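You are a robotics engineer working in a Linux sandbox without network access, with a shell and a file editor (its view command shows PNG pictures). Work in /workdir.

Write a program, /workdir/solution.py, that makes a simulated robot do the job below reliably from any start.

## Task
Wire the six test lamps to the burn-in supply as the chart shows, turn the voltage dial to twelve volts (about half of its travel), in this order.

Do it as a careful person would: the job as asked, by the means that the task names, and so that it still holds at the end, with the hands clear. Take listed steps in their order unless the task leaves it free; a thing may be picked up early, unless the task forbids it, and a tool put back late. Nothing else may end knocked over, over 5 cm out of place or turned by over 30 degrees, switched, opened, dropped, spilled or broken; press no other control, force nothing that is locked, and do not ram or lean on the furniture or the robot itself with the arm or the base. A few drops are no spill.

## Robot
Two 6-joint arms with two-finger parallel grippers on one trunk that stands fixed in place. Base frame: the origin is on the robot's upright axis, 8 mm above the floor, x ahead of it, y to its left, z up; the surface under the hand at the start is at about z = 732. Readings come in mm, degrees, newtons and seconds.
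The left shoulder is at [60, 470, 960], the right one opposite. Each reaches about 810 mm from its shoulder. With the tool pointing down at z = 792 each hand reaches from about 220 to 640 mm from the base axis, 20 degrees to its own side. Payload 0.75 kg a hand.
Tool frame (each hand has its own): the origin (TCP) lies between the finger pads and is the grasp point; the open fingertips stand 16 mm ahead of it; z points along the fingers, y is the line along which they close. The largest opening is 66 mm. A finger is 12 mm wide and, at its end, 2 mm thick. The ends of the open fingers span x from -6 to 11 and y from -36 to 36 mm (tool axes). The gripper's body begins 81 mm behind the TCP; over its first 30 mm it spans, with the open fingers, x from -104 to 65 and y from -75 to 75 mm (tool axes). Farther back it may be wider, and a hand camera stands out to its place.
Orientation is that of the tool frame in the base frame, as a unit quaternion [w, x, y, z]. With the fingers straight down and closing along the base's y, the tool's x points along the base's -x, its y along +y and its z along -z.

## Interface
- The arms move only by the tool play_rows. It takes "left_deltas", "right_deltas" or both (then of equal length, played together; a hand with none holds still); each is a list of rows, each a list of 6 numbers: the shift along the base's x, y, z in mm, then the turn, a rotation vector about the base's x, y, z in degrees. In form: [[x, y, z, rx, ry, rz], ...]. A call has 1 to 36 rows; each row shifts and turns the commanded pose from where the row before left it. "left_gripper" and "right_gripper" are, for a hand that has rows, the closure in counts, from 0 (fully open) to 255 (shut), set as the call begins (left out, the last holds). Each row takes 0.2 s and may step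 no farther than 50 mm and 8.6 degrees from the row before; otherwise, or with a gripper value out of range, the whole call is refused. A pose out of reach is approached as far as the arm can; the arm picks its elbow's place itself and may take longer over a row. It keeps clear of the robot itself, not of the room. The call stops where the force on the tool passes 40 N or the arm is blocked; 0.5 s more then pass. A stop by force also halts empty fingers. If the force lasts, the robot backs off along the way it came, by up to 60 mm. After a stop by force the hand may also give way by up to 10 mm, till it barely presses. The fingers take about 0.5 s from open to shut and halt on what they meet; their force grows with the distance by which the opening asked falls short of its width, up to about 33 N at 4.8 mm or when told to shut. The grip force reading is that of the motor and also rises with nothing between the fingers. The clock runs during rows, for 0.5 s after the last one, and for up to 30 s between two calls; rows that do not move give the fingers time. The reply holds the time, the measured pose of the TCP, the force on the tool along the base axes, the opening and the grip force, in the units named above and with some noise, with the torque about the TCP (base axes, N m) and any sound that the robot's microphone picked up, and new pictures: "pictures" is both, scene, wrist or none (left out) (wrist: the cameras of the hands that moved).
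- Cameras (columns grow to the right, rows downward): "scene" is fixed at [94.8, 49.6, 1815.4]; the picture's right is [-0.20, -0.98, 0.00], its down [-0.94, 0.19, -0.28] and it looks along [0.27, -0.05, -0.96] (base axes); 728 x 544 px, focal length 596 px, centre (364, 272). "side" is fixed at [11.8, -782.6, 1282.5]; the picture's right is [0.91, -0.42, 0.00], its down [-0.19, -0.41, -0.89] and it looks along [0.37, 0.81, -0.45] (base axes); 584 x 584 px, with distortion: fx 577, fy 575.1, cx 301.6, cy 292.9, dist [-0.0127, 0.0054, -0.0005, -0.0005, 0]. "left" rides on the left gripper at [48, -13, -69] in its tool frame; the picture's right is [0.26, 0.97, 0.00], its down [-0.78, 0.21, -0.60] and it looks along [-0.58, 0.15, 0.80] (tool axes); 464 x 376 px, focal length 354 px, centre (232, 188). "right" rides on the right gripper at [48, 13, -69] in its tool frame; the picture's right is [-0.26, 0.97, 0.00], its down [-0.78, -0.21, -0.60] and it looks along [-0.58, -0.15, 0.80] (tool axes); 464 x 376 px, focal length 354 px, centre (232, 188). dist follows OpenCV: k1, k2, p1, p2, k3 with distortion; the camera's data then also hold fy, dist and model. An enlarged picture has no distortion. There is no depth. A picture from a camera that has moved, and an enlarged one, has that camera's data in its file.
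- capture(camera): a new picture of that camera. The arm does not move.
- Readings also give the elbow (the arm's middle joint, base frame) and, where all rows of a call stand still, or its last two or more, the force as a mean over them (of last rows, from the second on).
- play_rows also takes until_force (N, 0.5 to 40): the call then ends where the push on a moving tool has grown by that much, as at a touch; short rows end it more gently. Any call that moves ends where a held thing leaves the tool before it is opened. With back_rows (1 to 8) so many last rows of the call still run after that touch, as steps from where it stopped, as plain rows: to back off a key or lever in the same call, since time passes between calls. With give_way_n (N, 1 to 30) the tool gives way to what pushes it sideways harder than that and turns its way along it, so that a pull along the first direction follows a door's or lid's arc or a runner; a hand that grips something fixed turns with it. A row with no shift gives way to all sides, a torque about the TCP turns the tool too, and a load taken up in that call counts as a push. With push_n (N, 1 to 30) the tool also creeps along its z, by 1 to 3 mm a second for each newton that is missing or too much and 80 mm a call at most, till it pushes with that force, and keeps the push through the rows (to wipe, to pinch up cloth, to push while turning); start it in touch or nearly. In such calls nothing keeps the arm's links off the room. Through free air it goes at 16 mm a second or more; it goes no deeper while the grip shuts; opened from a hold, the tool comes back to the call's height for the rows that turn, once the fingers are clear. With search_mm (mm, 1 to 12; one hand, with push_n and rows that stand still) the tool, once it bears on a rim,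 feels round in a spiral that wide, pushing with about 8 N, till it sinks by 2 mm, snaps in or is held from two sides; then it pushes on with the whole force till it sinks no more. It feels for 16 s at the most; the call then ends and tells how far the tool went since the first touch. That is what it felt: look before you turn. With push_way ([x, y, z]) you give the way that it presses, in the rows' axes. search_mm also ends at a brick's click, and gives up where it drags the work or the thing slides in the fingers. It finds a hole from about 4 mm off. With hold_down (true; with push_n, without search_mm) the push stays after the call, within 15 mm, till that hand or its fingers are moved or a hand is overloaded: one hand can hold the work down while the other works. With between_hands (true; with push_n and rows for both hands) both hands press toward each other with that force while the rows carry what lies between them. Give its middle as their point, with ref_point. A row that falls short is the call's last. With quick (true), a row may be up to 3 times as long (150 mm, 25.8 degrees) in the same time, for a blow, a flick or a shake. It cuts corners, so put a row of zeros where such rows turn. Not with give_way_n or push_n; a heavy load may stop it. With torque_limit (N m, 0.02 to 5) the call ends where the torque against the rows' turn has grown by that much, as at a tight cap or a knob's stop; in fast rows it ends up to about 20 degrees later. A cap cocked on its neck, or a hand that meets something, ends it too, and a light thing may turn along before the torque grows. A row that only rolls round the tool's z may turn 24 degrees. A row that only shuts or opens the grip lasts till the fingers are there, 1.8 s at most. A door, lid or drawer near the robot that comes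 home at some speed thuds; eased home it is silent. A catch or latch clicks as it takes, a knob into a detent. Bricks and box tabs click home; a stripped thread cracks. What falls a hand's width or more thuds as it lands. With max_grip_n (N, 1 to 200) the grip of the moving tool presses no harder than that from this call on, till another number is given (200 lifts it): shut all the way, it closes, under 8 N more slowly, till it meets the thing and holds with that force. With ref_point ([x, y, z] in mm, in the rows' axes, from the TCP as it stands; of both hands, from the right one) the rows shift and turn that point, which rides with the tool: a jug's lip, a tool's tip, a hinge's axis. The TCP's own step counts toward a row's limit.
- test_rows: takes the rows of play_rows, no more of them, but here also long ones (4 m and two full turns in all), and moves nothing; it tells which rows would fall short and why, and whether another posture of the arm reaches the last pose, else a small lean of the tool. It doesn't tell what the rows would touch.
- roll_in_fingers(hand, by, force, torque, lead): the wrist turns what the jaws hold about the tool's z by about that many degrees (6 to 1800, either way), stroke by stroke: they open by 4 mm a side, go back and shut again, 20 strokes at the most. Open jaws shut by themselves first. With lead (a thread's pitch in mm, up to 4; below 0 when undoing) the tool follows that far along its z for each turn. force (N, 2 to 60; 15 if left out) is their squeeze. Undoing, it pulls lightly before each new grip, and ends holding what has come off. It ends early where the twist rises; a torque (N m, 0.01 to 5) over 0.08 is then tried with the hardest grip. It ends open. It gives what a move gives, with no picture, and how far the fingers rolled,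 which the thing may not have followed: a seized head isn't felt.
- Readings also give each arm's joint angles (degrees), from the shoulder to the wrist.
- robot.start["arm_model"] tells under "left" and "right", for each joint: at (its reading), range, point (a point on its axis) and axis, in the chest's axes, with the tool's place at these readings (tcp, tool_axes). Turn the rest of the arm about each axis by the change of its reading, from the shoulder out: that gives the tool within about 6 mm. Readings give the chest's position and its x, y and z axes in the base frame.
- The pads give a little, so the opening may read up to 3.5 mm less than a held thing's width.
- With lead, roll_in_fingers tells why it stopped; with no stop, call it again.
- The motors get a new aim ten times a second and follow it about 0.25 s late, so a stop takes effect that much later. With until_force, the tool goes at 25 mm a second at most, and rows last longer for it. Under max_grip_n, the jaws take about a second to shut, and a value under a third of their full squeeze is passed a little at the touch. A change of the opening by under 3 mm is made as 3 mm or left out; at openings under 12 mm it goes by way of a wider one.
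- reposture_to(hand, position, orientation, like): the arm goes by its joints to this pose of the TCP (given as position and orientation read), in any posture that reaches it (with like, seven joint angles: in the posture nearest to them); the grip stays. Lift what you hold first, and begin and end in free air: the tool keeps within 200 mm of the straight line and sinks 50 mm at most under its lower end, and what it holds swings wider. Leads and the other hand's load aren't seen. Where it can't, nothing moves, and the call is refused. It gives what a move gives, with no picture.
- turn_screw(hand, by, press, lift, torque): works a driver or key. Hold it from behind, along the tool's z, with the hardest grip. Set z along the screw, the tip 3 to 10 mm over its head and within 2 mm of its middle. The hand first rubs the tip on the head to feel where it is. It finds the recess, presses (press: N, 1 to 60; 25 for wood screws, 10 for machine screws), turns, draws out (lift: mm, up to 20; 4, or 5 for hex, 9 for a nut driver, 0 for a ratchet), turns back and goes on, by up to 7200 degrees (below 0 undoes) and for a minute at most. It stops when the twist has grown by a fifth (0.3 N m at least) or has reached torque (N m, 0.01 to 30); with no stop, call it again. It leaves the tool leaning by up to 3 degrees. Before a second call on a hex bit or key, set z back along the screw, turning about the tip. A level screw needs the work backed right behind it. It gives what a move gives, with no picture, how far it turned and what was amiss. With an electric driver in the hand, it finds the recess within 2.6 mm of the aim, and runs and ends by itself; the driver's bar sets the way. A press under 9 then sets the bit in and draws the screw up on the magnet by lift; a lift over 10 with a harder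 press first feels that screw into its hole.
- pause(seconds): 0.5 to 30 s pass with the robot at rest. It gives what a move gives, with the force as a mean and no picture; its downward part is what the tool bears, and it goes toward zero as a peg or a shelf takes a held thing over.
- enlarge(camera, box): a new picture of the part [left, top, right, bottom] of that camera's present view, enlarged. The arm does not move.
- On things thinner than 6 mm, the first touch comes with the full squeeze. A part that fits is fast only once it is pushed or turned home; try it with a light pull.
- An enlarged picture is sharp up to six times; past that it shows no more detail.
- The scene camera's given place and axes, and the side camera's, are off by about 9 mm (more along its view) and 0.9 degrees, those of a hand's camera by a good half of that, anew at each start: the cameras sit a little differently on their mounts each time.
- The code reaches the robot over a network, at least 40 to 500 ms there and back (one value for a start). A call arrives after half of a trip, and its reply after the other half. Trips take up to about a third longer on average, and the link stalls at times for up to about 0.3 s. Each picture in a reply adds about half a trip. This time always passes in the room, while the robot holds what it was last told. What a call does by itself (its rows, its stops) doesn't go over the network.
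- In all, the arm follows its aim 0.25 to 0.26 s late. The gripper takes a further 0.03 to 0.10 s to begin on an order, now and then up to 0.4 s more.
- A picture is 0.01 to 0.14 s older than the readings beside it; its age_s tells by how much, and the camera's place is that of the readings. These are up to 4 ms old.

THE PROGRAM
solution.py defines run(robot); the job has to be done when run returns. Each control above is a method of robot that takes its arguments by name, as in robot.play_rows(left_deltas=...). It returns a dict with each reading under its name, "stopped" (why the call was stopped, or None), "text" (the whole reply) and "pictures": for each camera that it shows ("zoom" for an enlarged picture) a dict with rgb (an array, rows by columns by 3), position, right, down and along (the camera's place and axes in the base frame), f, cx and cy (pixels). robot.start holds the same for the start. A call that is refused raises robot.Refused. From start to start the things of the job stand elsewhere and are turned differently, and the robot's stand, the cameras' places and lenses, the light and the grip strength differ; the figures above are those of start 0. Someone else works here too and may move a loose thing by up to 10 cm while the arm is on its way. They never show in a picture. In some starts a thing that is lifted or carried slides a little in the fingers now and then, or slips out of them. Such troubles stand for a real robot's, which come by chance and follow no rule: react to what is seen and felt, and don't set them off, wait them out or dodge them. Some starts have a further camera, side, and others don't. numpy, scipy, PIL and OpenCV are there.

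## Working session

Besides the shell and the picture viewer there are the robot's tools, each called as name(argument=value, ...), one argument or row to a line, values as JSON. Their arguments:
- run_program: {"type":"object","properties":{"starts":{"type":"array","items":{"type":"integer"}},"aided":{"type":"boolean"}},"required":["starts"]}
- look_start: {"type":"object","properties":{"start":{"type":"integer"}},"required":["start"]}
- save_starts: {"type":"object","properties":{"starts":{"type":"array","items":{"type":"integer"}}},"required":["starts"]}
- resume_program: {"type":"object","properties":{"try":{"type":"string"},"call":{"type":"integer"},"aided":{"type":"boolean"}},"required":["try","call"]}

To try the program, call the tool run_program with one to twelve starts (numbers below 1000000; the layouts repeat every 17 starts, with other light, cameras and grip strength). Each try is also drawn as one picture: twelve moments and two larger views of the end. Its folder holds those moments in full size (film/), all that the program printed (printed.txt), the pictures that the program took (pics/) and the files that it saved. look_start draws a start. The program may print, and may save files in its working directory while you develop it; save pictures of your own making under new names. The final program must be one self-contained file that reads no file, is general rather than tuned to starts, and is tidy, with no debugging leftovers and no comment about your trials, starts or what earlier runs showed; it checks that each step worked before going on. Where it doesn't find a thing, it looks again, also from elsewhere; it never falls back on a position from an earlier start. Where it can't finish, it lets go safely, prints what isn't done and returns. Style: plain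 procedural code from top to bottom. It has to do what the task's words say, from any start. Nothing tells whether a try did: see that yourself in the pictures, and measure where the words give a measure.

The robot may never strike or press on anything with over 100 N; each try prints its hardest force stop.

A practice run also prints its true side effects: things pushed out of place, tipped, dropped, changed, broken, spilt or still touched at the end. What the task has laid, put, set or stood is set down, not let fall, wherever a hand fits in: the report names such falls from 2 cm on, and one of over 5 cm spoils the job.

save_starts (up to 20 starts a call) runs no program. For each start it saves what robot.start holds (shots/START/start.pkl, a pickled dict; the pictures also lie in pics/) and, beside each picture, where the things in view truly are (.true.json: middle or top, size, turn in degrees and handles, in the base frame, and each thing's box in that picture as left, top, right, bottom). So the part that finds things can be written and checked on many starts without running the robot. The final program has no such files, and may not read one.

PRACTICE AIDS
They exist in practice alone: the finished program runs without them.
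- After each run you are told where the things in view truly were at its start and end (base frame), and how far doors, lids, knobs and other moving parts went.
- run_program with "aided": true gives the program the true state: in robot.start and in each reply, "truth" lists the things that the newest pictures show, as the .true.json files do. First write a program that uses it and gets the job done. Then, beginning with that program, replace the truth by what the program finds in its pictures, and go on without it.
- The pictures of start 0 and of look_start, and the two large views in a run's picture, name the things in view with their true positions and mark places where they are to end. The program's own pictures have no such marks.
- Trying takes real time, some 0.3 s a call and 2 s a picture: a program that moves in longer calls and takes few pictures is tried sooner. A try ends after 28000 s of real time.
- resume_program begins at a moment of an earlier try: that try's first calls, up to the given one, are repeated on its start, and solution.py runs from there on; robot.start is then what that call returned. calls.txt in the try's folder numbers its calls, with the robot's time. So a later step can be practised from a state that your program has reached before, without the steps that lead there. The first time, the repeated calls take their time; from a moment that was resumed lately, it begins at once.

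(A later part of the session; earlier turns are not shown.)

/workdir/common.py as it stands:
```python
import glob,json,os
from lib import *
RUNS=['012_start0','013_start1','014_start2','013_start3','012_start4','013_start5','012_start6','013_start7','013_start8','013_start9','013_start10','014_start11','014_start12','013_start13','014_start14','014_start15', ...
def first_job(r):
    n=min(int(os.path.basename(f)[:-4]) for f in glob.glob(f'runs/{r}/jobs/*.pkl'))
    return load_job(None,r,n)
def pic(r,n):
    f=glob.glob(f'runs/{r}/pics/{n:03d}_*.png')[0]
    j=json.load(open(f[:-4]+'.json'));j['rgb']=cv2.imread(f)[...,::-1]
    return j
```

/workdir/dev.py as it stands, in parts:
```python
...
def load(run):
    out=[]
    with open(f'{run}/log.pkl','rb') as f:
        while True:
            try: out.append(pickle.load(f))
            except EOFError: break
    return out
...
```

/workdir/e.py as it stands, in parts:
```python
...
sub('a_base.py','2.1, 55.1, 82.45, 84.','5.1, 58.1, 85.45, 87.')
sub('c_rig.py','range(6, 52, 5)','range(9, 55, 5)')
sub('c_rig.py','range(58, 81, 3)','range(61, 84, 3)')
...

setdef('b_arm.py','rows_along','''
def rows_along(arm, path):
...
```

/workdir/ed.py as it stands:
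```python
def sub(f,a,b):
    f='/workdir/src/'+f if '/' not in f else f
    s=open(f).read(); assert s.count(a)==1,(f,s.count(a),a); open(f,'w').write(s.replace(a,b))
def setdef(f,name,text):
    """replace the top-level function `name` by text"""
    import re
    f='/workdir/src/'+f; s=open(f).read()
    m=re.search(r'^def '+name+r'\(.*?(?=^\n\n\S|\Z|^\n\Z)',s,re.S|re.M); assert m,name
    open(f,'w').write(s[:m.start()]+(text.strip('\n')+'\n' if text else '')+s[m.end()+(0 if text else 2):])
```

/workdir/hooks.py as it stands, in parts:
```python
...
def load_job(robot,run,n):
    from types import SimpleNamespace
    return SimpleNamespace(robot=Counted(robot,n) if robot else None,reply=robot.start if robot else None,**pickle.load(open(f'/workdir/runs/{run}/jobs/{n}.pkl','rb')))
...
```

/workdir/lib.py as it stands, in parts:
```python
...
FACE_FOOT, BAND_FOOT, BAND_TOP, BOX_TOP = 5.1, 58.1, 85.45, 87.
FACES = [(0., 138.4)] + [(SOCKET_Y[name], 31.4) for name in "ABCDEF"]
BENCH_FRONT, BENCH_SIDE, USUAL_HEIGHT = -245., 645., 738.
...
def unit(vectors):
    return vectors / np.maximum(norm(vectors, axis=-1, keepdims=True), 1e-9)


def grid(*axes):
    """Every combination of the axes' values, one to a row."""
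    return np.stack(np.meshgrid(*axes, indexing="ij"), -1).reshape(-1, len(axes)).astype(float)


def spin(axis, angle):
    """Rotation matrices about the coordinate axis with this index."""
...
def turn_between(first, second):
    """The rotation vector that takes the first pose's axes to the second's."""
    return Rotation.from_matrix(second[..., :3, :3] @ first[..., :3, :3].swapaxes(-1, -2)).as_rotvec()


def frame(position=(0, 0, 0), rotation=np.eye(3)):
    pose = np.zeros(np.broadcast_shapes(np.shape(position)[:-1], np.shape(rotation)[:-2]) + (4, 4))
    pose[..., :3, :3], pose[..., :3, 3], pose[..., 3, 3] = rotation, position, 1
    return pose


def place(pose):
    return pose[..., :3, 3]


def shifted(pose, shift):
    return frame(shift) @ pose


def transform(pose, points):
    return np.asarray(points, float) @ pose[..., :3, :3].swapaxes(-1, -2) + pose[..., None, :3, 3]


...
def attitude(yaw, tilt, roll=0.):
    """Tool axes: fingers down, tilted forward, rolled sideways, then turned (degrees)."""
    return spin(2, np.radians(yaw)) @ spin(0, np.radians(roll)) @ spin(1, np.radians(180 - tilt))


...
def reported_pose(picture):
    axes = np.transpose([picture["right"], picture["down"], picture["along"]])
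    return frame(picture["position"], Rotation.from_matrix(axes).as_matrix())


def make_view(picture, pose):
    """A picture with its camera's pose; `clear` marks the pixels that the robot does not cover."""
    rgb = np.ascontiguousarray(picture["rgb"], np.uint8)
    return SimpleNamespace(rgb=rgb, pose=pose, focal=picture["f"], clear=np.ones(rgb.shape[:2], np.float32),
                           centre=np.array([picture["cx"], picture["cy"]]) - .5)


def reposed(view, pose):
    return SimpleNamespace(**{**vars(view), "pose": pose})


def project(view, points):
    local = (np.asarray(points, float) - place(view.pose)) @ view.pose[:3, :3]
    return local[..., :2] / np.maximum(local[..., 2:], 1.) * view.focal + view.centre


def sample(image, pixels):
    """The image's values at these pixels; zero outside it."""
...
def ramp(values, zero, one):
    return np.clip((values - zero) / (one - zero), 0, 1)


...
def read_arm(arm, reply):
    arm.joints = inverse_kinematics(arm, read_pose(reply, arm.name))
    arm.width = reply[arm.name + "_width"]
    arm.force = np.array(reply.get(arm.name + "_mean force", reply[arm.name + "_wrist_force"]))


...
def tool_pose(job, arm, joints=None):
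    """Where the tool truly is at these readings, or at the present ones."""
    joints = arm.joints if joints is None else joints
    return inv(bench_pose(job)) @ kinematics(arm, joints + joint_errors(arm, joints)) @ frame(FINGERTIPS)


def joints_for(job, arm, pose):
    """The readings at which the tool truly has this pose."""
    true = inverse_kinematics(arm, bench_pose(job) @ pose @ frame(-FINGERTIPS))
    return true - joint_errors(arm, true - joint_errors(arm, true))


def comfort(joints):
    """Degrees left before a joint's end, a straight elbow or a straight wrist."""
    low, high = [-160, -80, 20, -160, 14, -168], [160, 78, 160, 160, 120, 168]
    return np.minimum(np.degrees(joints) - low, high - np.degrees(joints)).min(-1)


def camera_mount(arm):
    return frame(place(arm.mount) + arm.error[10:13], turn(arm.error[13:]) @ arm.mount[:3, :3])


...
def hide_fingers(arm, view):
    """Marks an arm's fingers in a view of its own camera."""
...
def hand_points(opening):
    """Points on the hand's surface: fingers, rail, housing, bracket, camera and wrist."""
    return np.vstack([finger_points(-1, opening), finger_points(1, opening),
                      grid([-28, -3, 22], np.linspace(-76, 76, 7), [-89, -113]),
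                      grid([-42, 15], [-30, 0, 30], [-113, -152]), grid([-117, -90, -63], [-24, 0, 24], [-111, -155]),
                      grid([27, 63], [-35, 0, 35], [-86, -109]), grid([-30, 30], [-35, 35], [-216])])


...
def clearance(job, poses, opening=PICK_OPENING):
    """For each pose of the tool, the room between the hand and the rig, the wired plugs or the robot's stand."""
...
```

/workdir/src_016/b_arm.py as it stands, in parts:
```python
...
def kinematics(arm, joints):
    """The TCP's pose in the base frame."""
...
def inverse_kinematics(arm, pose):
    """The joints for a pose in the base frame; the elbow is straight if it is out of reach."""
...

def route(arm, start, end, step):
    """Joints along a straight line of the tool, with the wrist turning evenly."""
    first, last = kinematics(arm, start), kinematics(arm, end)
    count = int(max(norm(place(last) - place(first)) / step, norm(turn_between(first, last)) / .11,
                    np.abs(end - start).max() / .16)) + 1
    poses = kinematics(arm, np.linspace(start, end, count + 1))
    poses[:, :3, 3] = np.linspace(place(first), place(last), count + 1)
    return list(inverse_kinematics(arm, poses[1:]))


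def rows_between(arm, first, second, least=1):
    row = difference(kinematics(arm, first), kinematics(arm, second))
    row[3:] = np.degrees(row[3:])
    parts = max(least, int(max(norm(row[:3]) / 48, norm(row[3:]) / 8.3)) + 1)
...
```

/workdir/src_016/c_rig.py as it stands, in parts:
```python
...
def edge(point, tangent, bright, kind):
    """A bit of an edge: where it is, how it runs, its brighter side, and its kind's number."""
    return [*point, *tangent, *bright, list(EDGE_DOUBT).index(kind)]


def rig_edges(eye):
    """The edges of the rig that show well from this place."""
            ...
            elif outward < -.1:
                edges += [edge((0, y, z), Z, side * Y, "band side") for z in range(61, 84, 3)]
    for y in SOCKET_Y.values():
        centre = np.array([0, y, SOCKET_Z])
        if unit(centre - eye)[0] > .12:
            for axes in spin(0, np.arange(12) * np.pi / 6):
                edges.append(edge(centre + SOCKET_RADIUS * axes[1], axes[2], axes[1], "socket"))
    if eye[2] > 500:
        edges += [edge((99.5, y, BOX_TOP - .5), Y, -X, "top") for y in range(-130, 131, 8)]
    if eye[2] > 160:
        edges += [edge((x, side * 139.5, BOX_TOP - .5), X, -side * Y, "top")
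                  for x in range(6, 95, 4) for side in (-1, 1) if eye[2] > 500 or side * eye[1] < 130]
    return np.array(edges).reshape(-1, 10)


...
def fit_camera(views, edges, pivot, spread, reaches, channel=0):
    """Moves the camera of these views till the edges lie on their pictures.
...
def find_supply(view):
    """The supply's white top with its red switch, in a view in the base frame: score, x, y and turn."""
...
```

View /workdir/v/b.png

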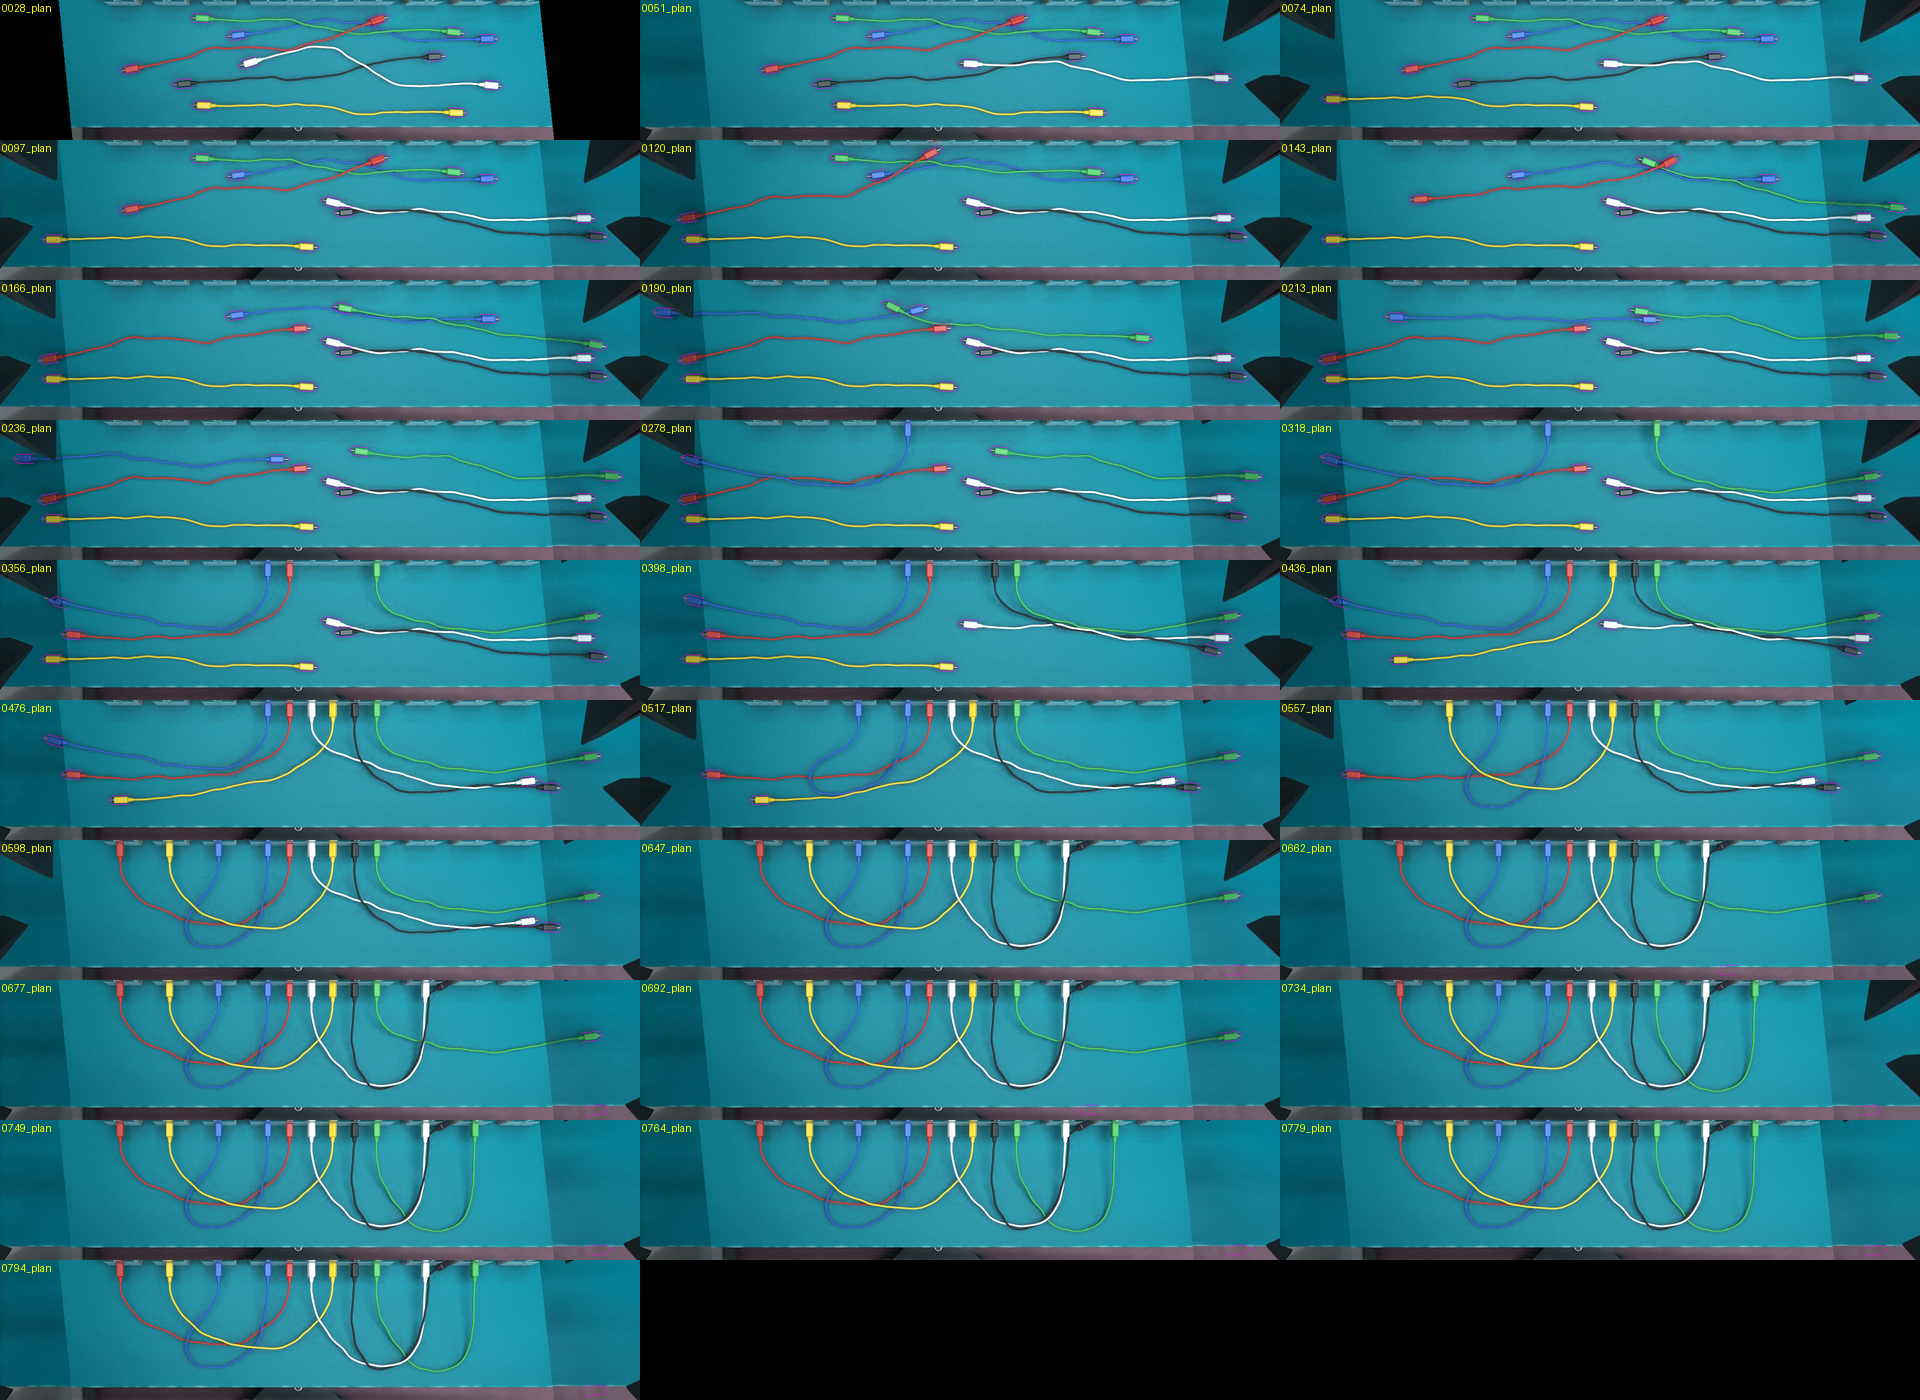

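```bash
cd /workdir && cat t12.py t10.py; ls runs; cat runs/016_start*/notes.txt | grep weak | awk '{print $3, $4}' | sort | uniq -c | sort -k2,2 -k3n | awk '{printf "%s:%s x%s  ", $2,$3,$1}'; python - <<'E'
from common import *
for r in sorted(glob.glob('runs/016_*')):
    j=first_job(r[5:]);print(r[5:],j.bench*[1,1,1,57.3],place(j.scene_pose))
print(j.arms[0].links,j.arms[0].shoulder)
E
```

```text
from common import *
import sys
for r in RUNS+[f'015_start{s}' for s in (2,8)]:
    n=int(os.path.basename(sorted(glob.glob(f'runs/{r}/pics/*_scene.png'))[1])[:3])
    p=pic(r,n);view=make_view(p,reported_pose(p))
    score,x,y,yaw=find_supply(view)
    rep,view.pose=view.pose,inv(frame((x,y,USUAL_HEIGHT),spin(2,yaw)))@view.pose
    parts=[make_view(pic(r,n+i),view.pose) for i in(1,2,3)]
    edges=rig_edges(place(view.pose));s=f'{r} {place(view.pose).round()} {len(edges)}'
    job=first_job(r);tb=job.bench
    for mode in (0,1):
        top=edges[edges[:,2]>85] if mode else edges
        rough=fit_camera(parts,top,np.array([50,0,BOX_TOP]),(15,.015),(10,7,5,3))
        fits=[fit_camera([reposed(part,shifted(rough.pose,shift*X)) for part in parts],edges,rough.pivot,(15,.01 if not mode else .006),(2,2,2)) for shift in (-4,0,4)]
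        fit=max(fits,key=lambda f:f.agreeing);b=rep@inv(fit.pose)
        s+=f' | {fit.agreeing}/{fit.found} tilt {np.degrees(np.arccos((rep@inv(rough.pose))[2,2])):.1f} {np.degrees(np.arccos(b[2,2])):.1f} {(place(b)-tb[:3]).round()}'
    print(s)
from common import *
import time
for r in RUNS:
    job=first_job(r);job.ends=[];job.sounds='';job.lies_on={};job.draws=dict.fromkeys(CHART,0)
    if r[2]=='2': job.bench[2]-=3; job.scene_pose[2,3]+=3
    k=kept(sorted(glob.glob(f'runs/{r}/kept/*tiles*'))[0])
    for v in k['views']: v.pose=job.scene_pose
    t=time.time();m=read_bench(job,k['views']);s=''
    for c in CHART:note_crossings(job,c)
    for e in job.ends:
        if is_holder(e.socket):
            p=plan_for(job,e);T=place(p.spot@frame(-LEAD_LENGTH*X));s+=f" {e.socket}{p.cost:.0f}/{hindrance(job,e):.0f}(t{tilt_of(p.grip):.0f} r{p.roll} {e.plug[0,3]:.0f}>{p.spot[0,3]:.0f} {T[0]:.0f},{T[1]:.0f})"
    L=[plan_look(job,a,np.array([-125,a.side*y,0]),a.side*b,62,380) for y,b in((520,90),(270,60),(60,-70)) for a in job.arms]
    print(r[9:],m,s,'%.1fs'%(time.time()-t),[None if l is None else place(l).round() for l in L] if r[9:] in('0','14') else sum(l is None for l in L))
012_start0
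012_start1
012_start4
012_start6
013_start1
013_start10
013_start13
013_start3
013_start5
013_start7
013_start8
013_start9
014_start10
014_start11
014_start12
014_start13
014_start14
014_start15
014_start16
014_start2
015_start0
015_start1
015_start10
015_start12
015_start13
015_start2
015_start3
015_start4
015_start5
015_start7
015_start8
015_start9
016_start34
016_start35
016_start36
016_start38
016_start39
016_start41
016_start42
016_start43
016_start44
016_start45
016_start46
016_start47
black:0.62 x1  black:0.65 x3  black:0.66 x4  black:0.67 x3  black:0.68 x2  black:0.69 x3  black:0.70 x1  black:0.71 x2  black:0.72 x1  black:0.73 x1  black:0.74 x1  black:0.75 x1  black:0.76 x6  black:0.78 x4  blue:0.59 x2  blue:0.60 x2  blue:0.62 x1  blue:0.65 x1  blue:0.66 x2  blue:0.68 x1  blue:0.75 x1  blue:0.77 x1  green:0.58 x3  green:0.60 x3  green:0.66 x2  green:0.69 x1  green:0.71 x1  green:0.77 x1  red:0.68 x3  red:0.70 x2  red:0.77 x1  white:0.62 x3  white:0.63 x1  white:0.65 x2  white:0.66 x1  white:0.67 x6  white:0.68 x3  white:0.69 x2  white:0.72 x4  white:0.75 x1  white:0.77 x1  016_start34 [479.2 -31.4 738.8  -0.9] [ -25.4   13.6 1116.5]
016_start35 [525.8  41.7 732.9  -2. ] [-267.2 -102.5 1126.5]
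016_start36 [502.5  17.  736.7  -1.1] [-385.7 -341.9 1378.6]
016_start38 [453.4  24.6 734.7   1.3] [  -4.9 -766.2  723.2]
016_start39 [442.2  32.4 739.1  -6.2] [-426.3  109.3 1048.4]
016_start41 [483.1  45.1 738.8   2.1] [-603.9  120.5 1393.6]
016_start42 [452.8  86.4 744.8   1.9] [  63.8  109.8 1451.1]
016_start43 [450.6 -36.1 744.4  -1.2] [-292.6  -12.5 1107.2]
016_start44 [504.7  92.  741.4  -1.8] [ -33.3 -355.3 1056.3]
016_start45 [483.1  -4.7 744.4  -5.4] [  57.5  226.9 1060.8]
016_start46 [518.5  24.4 740.8   3.2] [-152.5  109.6 1124.2]
016_start47 [462.6  51.1 749.1   4.7] [-476.6   53.1 1082.1]
[305.8 300.  199.7] [ 59.9 470.1 959.9]
```

```bash
cd /workdir && cat > e1.py <<'E'
from ed import *
setdef('b_arm.py','route','''
def route(arm, start, end, step):
    """Joints along a straight line of the tool, with the wrist turning evenly and swinging round the shoulder."""
    first, last = kinematics(arm, start), kinematics(arm, end)
    count = int(max(norm(place(last) - place(first)) / step, norm(turn_between(first, last)) / .11,
                    np.abs(end - start).max() / .16)) + 1
    poses = kinematics(arm, np.linspace(start, end, count + 1))
    poses[:, :3, 3] = np.linspace(place(first), place(last), count + 1)
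    outward = (place(poses) - arm.links[2] * poses[:, :3, 2] - arm.shoulder) * [1, 1, 0]
    radii = norm(outward, axis=1, keepdims=True)
    poses = shifted(poses, unit(outward) * np.maximum(min(radii[0, 0], radii[-1, 0], 300) - radii, 0))
    return list(inverse_kinematics(arm, poses[1:]))
''')
sub('c_rig.py','''        edges += [edge((99.5, y, BOX_TOP - .5), Y, -X, "top") for y in range(-130, 131, 8)]
''','''        edges += [edge((99.5, y, BOX_TOP - .5), Y, -X, "top") for y in range(-130, 131, 8)]
        edges += [edge((x, middle + side * 32.5, BOX_TOP - .5), X, -side * Y, "top")
                  for middle, _ in FACES[1:] for x in (4, 7, 10, 56, 59, 62) for side in (-1, 1)]
''')
E
python e1.py && python build.py && cat > t12.py <<'E'
from common import *
import sys,lib
for r in RUNS+[f'015_start{s}' for s in (2,8)]+[x[5:] for x in sorted(glob.glob('runs/016_*'))]:
    n=int(os.path.basename(sorted(glob.glob(f'runs/{r}/pics/*_scene.png'))[1])[:3])
    p=pic(r,n);view=make_view(p,reported_pose(p))
    score,x,y,yaw=find_supply(view)
    rep,view.pose=view.pose,inv(frame((x,y,USUAL_HEIGHT),spin(2,yaw)))@view.pose
    parts=[make_view(pic(r,n+i),view.pose) for i in(1,2,3)]
    E=rig_edges(place(view.pose));s=f'{r} {score:.2f} {place(view.pose).round()}'
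    job=first_job(r);tb=job.bench
    for mode in (0,1):
        edges=E if mode else E[~((E[:,9]==6)&(abs(E[:,1])>150))]
        fits=[]
        for chosen in (edges, edges[edges[:, 2] >= BAND_TOP]):
            rough = fit_camera(parts, chosen, np.array([50, 0, BOX_TOP]), (15, .012), (10, 7, 5, 3))
            fits += [fit_camera([reposed(part, shifted(rough.pose, shift * X)) for part in parts], edges, rough.pivot,(15, .008), (2, 2, 2)) for shift in (-4, 0, 4)]
        fit = max(fits, key=lambda fit: fit.agreeing * ramp((rep @ inv(fit.pose))[2, 2], .995, .999));b=rep@inv(fit.pose)
        s+=f' | {fit.agreeing}/{fit.found} tilt {np.degrees(np.arccos(b[2,2])):.1f} {(place(b)-tb[:3]).round()} {fit.bias[6]:.1f}'
    print(s)
E
python t12.py
```

```text
012_start0 1.11 [-371.   86. 1077.] | 856/856 tilt 0.9 [ -7.  -7. -16.] -0.2 | 923/925 tilt 0.9 [ -7.  -7. -16.] -0.2
013_start1 1.08 [-101. -747.  747.] | 345/347 tilt 1.1 [-27.   0.  -0.] 0.1 | 414/416 tilt 0.9 [-26.   1.  -1.] -0.3
014_start2 1.02 [ -35. -136. 1105.] | 237/241 tilt 1.5 [-8.  0.  4.] 0.2 | 316/316 tilt 0.4 [-9.  3. -2.] -0.2
013_start3 1.06 [-224. -368. 1105.] | 762/767 tilt 0.6 [ 18. -11.  -2.] -0.2 | 839/843 tilt 0.7 [ 18. -12.  -1.] -0.2
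012_start4 1.02 [  97. -187. 1102.] | 304/305 tilt 1.0 [ 22.  -8. -15.] -0.2 | 392/396 tilt 0.8 [ 22.  -7. -16.] -0.1
013_start5 1.10 [-283. -119. 1100.] | 1000/1001 tilt 0.4 [  2.   2. -24.] -0.2 | 1079/1081 tilt 0.4 [  2.   2. -25.] -0.3
012_start6 0.94 [  97.   -2. 1114.] | 267/267 tilt 0.3 [-12.   5. -10.] 0.0 | 349/350 tilt 0.4 [-12.   5. -12.] -0.2
013_start7 1.12 [-453.  166. 1061.] | 880/893 tilt 1.1 [-3. -6. -1.] -0.6 | 927/937 tilt 0.8 [-3. -6. -1.] -0.4
013_start8 1.14 [-175.  -94. 1464.] | 466/473 tilt 0.7 [ 21. -21.   5.] -0.1 | 538/544 tilt 1.0 [ 22. -21.   4.] -0.2
013_start9 0.97 [  90.  118. 1097.] | 281/281 tilt 0.4 [-1. 13.  2.] 0.0 | 359/359 tilt 0.5 [-1. 13.  1.] -0.2
013_start10 0.99 [ -45.  -85. 1141.] | 298/298 tilt 0.2 [20. 12.  7.] 0.4 | 372/374 tilt 0.3 [21. 12.  3.] -0.2
014_start11 1.11 [-491.   45. 1053.] | 866/866 tilt 1.0 [-10.  14.  -4.] -0.2 | 933/935 tilt 1.0 [-10.  14.  -4.] -0.3
014_start12 1.11 [-447. -298. 1389.] | 1051/1051 tilt 0.6 [ 10.  -0. -25.] -0.2 | 1140/1141 tilt 0.5 [ 10.  -0. -25.] -0.2
013_start13 1.13 [-240. -370. 1075.] | 897/898 tilt 1.5 [-14.  15.  -4.] -0.2 | 968/970 tilt 1.4 [-14.  15.  -3.] -0.2
014_start14 0.91 [ -28.  -45. 1130.] | 303/303 tilt 0.2 [-30. -17.   3.] 0.4 | 389/389 tilt 0.5 [-30. -18.  -2.] -0.2
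014_start15 0.92 [ -14.  -68. 1133.] | 291/294 tilt 0.4 [-4. 18. 16.] 0.3 | 380/385 tilt 0.7 [-4. 19. 11.] -0.2
014_start16 1.10 [-307. -228. 1064.] | 1042/1059 tilt 1.2 [-16.   3. -19.] -0.1 | 1128/1144 tilt 1.2 [-16.   3. -20.] -0.2
015_start2 1.02 [ -35. -136. 1105.] | 237/241 tilt 1.5 [-8. -0.  3.] 0.2 | 316/316 tilt 0.4 [-9.  2. -3.] -0.2
015_start8 1.14 [-175.  -94. 1464.] | 467/473 tilt 0.7 [ 21. -21.   5.] -0.1 | 538/544 tilt 1.0 [ 22. -20.   4.] -0.2
016_start34 0.93 [ -30.   15. 1122.] | 263/266 tilt 0.2 [ 5. -3.  5.] 0.2 | 334/338 tilt 0.5 [ 6. -3.  1.] -0.2
016_start35 1.10 [-261.  -81. 1119.] | 965/980 tilt 0.7 [ -2. -14.  -5.] -0.2 | 1050/1067 tilt 0.7 [ -2. -14.  -6.] -0.3
016_start36 1.08 [-376. -360. 1385.] | 935/937 tilt 1.0 [-7. 14.  8.] -0.3 | 1012/1017 tilt 0.9 [-8. 13.  9.] -0.3
016_start38 1.09 [   2. -783.  725.] | 283/287 tilt 0.6 [-0. -3. 10.] 0.1 | 375/382 tilt 0.8 [-0.  1.  7.] -0.2
016_start39 0.94 [-418.  114. 1069.] | 878/879 tilt 0.8 [-15.  -0.  14.] -0.2 | 948/952 tilt 0.8 [-14.  -0.  13.] -0.3
016_start41 1.11 [-608.  131. 1407.] | 841/841 tilt 0.2 [ 29. -10.  12.] -0.3 | 916/917 tilt 0.2 [ 29. -10.  12.] -0.3
016_start42 0.95 [  61.  116. 1458.] | 290/290 tilt 0.3 [  8. -15.   1.] 0.1 | 374/374 tilt 0.5 [  8. -15.  -3.] -0.2
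016_start43 1.07 [-278.   -9. 1122.] | 851/853 tilt 1.0 [-17.  -1.   3.] -0.2 | 915/919 tilt 1.0 [-17.  -1.   3.] -0.2
016_start44 1.08 [ -41. -309. 1092.] | 278/284 tilt 2.9 [-12.   6.  16.] -0.7 | 340/340 tilt 0.7 [-14.  13.   5.] -0.2
016_start45 0.83 [  69.  241. 1084.] | 299/299 tilt 0.7 [-12.   3.  20.] -0.0 | 377/378 tilt 0.8 [-12.   3.  20.] -0.1
016_start46 1.07 [-161.  117. 1114.] | 650/655 tilt 0.7 [ 15. -10. -10.] 0.0 | 719/727 tilt 0.8 [ 16. -10. -12.] -0.1
016_start47 1.17 [-457.   65. 1090.] | 869/869 tilt 1.3 [ -9. -13. -11.] -0.4 | 937/939 tilt 1.3 [ -9. -13. -11.] -0.4
```

```bash
cd /workdir && cat > t13.py <<'E'
from common import *
jobs=[first_job(x[5:]) for x in sorted(glob.glob('runs/016_*'))]
def cover(job,arm,poses,pts):
    v=SimpleNamespace(rgb=None,pose=frame(),focal=354,clear=np.ones((376,464),np.float32),centre=np.array([231.5,187.5]))
    arm.width=66;hide_fingers(arm,v)
    cams=poses@camera_mount(arm)
    return sample(v.clear,project(v,transform(inv(cams),pts))).mean(1),norm(place(cams)[:,None]-pts,axis=2).max(1)
for name,ys,xs,Y_,yaws in (('outer',range(440,641,20),range(-200,-39,40),range(300,521,40),range(45,106,15)),('mid',range(220,461,20),range(-240,-39,40),range(60,321,40),range(30,106,15)),('inner',range(-20,241,20),range(-240,-39,40),range(120,421,40),range(-105,-29,15))):
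    G=grid(xs,Y_,range(170,291,30),yaws,range(-35,11,5));res=[]
    for job in jobs[::2]:
        for arm in job.arms:
            poses=frame(G[:,:3]*[1,arm.side,1],attitude(arm.side*G[:,3],G[:,4]))
            c,d=cover(job,arm,poses,grid(range(-245,6,25),arm.side*np.array(ys),[0]))
            res.append((c,d,comfort(joints_for(job,arm,poses))))
    res=np.array(res);c=res[:,0].min(0);d=res[:,1].max(0);e=res[:,2].min(0)
    sc=c-d/2000+np.minimum(e,12)/100
    for i in np.argsort(-sc)[:6]:print(name,G[i],'%.2f %.0f %.0f'%(c[i],d[i],e[i]))
E
python t13.py
```

```text
outer [-120.  380.  260.   75.  -25.] 0.98 477 26
outer [-160.  380.  290.   60.  -25.] 0.99 508 17
outer [-40. 380. 260. 105. -20.] 0.99 509 37
outer [-80. 380. 290.  90.   0.] 1.00 526 30
outer [-80. 380. 290.  90. -25.] 0.99 512 26
outer [-120.  340.  260.   75.  -20.] 0.99 505 31
mid [-80. 300. 290.  90. -25.] 0.96 467 32
mid [-120.  220.  290.   75.   -5.] 0.98 499 29
mid [-80. 220. 290.  90. -10.] 0.98 511 31
mid [-80. 300. 290.  90. -30.] 0.96 464 31
mid [-80. 300. 260.  90. -35.] 0.94 436 35
mid [-80. 300. 260.  90. -30.] 0.94 439 36
inner [-120.  240.  290. -105.   -5.] 0.98 511 23
inner [-160.  240.  290.  -90.  -10.] 0.98 522 19
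inner [-160.  280.  290.  -90.    0.] 0.99 551 30
inner [-120.  200.  260. -105.  -15.] 0.95 461 15
inner [-120.  240.  260. -105.   -5.] 0.96 488 29
inner [-120.  280.  290. -105.   -5.] 0.98 536 26
```

```bash
cd /workdir && cat > t14.py <<'E'
from common import *
import pickle,sys
def log(r):
    f=open(f'runs/{r}/log.pkl','rb');L=[]
    while 1:
        try:L.append(pickle.load(f))
        except EOFError:return L
for r in sorted(glob.glob(f'runs/{sys.argv[1]}*')):
    r=r[5:];ns=sorted(int(os.path.basename(f)[:-4]) for f in glob.glob(f'runs/{r}/jobs/*.pkl'))
    for e in log(r):
        if e['reply'].get('stopped') and ns:
            job=load_job(None,r,max([n for n in ns if n<=e['n']]+ns[:1]))
            for arm in job.arms:
                if arm.name+'_deltas' in e['args']:
                    read_arm(arm,e['reply']);T=tool_pose(job,arm);P=transform(T,hand_points(arm.width))
                    print(r,e['n'],arm.name,place(T).round(),'J',np.degrees(arm.joints).round(),'maxy %.0f'%abs(P[:,1]).max(),'clr %.0f'%clearance(job,T,arm.width),arm.force,str(e['reply']['stopped'])[:110])
E
python t14.py 016
```

```text
016_start34 126 left [-358.  346.  214.] J [-65. -24. 128.   2.  76. -18.] maxy 417 clr 100 [ 3.9  7.1 -6. ] stopped in row 9 (left hand): the arm was blocked; the commanded pose is now the measured one
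016_start34 132 left [-350.  355.  205.] J [-61. -25. 130.   2.  75. -18.] maxy 430 clr 100 [ 1.2  6.7 -6.6] stopped in row 10 (left hand): the arm was blocked; the commanded pose is now the measured one
016_start35 345 right [-21. -63.  43.] J [ 56.  64.  60. -59.  42.  96.] maxy 152 clr 16 [-31.5   3.6  -0.5] stopped in row 4 (right hand): the arm was blocked; the commanded pose is now the measured one
016_start35 346 right [-18. -63.  43.] J [ 56.  64.  60. -58.  42.  96.] maxy 152 clr 15 [ -6.8 -12.9   1. ] stopped in row 3 (right hand): the force on the tool passed its limit at 40 N (the readings are from after the
016_start35 507 left [-53.  97.  34.] J [-35.  52.  74. -14.  45.  40.] maxy 194 clr -1 [-21.1  16.   20.6] stopped in row 3 (left hand): the force on the tool passed its limit at 40 N (the readings are from after the 
016_start35 521 left [-53.  96.  34.] J [-35.  52.  74. -14.  45.  40.] maxy 193 clr 1 [-4.8  4.3  7.8] stopped in row 3 (left hand): the force on the tool passed its limit at 44 N (the readings are from after the 
016_start35 535 left [-53.  97.  29.] J [-36.  49.  83. -11.  30.  39.] maxy 196 clr -1 [-4.   2.4  7.8] stopped in row 3 (left hand): the force on the tool passed its limit at 40 N (the readings are from after the 
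016_start35 548 left [-52.  97.  38.] J [-35.  52.  73. -14.  46.  42.] maxy 194 clr -0 [-21.4  18.2  22.4] stopped in row 3 (left hand): the force on the tool passed its limit at 40 N (the readings are from after the 
016_start35 561 left [-54.  98.  35.] J [-35.  52.  73. -14.  46.  42.] maxy 194 clr -1 [-23.7  18.7  22.8] stopped in row 3 (left hand): the force on the tool passed its limit at 40 N (the readings are from after the 
016_start35 575 left [-53.  91.  24.] J [-37.  50.  82. -12.  30.  39.] maxy 191 clr 4 [-3.   1.4  6.5] stopped in row 4 (left hand): the force on the tool passed its limit at 40 N (the readings are from after the 
016_start36 562 right [-19.  19.  47.] J [ 54.  66.  45. -20.  42.  75.] maxy 84 clr 12 [ -7.5 -13.   -0.4] stopped in row 3 (right hand): the force on the tool passed its limit at 40 N (the readings are from after the
016_start36 564 right [-19.  19.  47.] J [ 54.  66.  46. -19.  42.  75.] maxy 85 clr 12 [ -8.6 -12.3   0.4] stopped in row 3 (right hand): the force on the tool passed its limit at 40 N (the readings are from after the
016_start38 60 left [-222.   95.   13.] J [ -56.   58.   71.  -17.   80. -140.] maxy 177 clr 18 [  8.6 -11.7   0.1] stopped in row 1 (left hand): the force on the tool passed its limit at 40 N (the readings are from after the 
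016_start38 498 left [-148.   21.   17.] J [-54.  47.  89. -30.  30.  68.] maxy 131 clr 37 [-2.1  3.9 31.4] stopped in row 1 (left hand): the force on the tool passed its limit at 54 N (the readings are from after the 
016_start39 476 left [-73. 561.  82.] J [ 27.  33.  95. -16.  58.  -3.] maxy 688 clr 100 [6.  2.5 0.2] stopped in row 13 (left hand): the force on the tool passed its limit at 42 N (the readings are from after the
016_start39 484 left [-75. 562.  81.] J [ 27.  33.  96. -16.  57.  -2.] maxy 688 clr 100 [ 7.5  2.8 -0.1] stopped in row 13 (left hand): the force on the tool passed its limit at 40 N (the readings are from after the
016_start39 492 left [-72. 563.  85.] J [ 27.  33.  95. -16.  58.  -3.] maxy 688 clr 100 [6.9 1.  0.7] stopped in row 13 (left hand): the force on the tool passed its limit at 46 N (the readings are from after the
016_start39 628 left [-10. 148.  13.] J [-44.  44. 106.  99.  17. -50.] maxy 226 clr 10 [-2.   3.   3.7] stopped in row 3 (left hand): the force on the tool passed its limit at 47 N (the readings are from after the 
016_start39 710 left [-79. 563.  82.] J [ 29.  34.  95. -20.  60.   9.] maxy 689 clr 100 [ 7.   2.3 -0.4] stopped in row 12 (left hand): the force on the tool passed its limit at 40 N (the readings are from after the
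016_start39 718 left [-75. 558.  84.] J [ 28.  33.  96. -19.  59.  -0.] maxy 689 clr 100 [-1.8 -6.1  3.5] stopped in row 12 (left hand): the force on the tool passed its limit at 44 N (the readings are from after the
016_start39 726 left [-42. 551.  77.] J [ 19.  38.  88.  -4.  60. -51.] maxy 684 clr 87 [-11.  -39.3  21.9] stopped in row 19 (left hand): the force on the tool passed its limit at 40 N (the readings are from after the
016_start39 734 left [-78. 562.  82.] J [ 28.  34.  95. -17.  59.   2.] maxy 688 clr 100 [5.4 1.9 1.4] stopped in row 13 (left hand): the force on the tool passed its limit at 43 N (the readings are from after the
016_start47 360 right [-19.  20.  44.] J [ 63.  65.  54. -54.  39. 104.] maxy 80 clr 13 [ -5.  -10.5   2.1] stopped in row 3 (right hand): the arm was blocked; the commanded pose is now the measured one
016_start47 409 left [-45. 544.  75.] J [ 25.  26. 106.  -9.  52. -82.] maxy 685 clr 89 [-4.5 -4.   1.1] stopped in row 6 (left hand): the force on the tool passed its limit at 41 N (the readings are from after the 
016_start47 419 left [-44. 543.  79.] J [ 25.  25. 105.  -9.  54. -81.] maxy 686 clr 88 [-8.6 -6.   2.2] stopped in row 7 (left hand): the force on the tool passed its limit at 42 N (the readings are from after the 
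016_start47 590 left [-76. 549.  82.] J [ 28.  19. 115.  -9.  47. -43.] maxy 686 clr 100 [ 6.4 -1.6  3. ] stopped in row 11 (left hand): the force on the tool passed its limit at 40 N (the readings are from after the
016_start47 598 left [-84. 553.  80.] J [ 29.  18. 116.  -8.  47. -40.] maxy 686 clr 98 [6.7 1.3 0.8] stopped in row 10 (left hand): the force on the tool passed its limit at 40 N (the readings are from after the
016_start47 606 left [-80. 551.  81.] J [ 29.  19. 115.  -9.  47. -42.] maxy 686 clr 100 [ 5.6 -0.5  2.1] stopped in row 11 (left hand): the force on the tool passed its limit at 40 N (the readings are from after the
016_start47 614 left [-52. 559.  72.] J [ 25.  23. 111.  -2.  45. -80.] maxy 682 clr 92 [ 5.9 -0.2 -3.8] stopped in row 16 (left hand): the arm was blocked (hand on something outside); the commanded pose is now the 
016_start47 622 left [-63. 550.  81.] J [ 26.  20. 113.  -7.  47. -60.] maxy 684 clr 96 [-4.7 -3.3 -1.5] stopped in row 13 (left hand): the arm was blocked; the commanded pose is now the measured one
016_start47 630 left [-68. 553.  80.] J [ 27.  20. 113.  -6.  46. -54.] maxy 684 clr 100 [ 2.5 -2.3  1.1] stopped in row 12 (left hand): the arm was blocked (hand on something outside); the commanded pose is now the 
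016_start47 638 left [-67. 552.  80.] J [ 27.  20. 113.  -7.  47. -54.] maxy 685 clr 100 [ 6.7 -0.3  1.2] stopped in row 13 (left hand): the force on the tool passed its limit at 40 N (the readings are from after the
```

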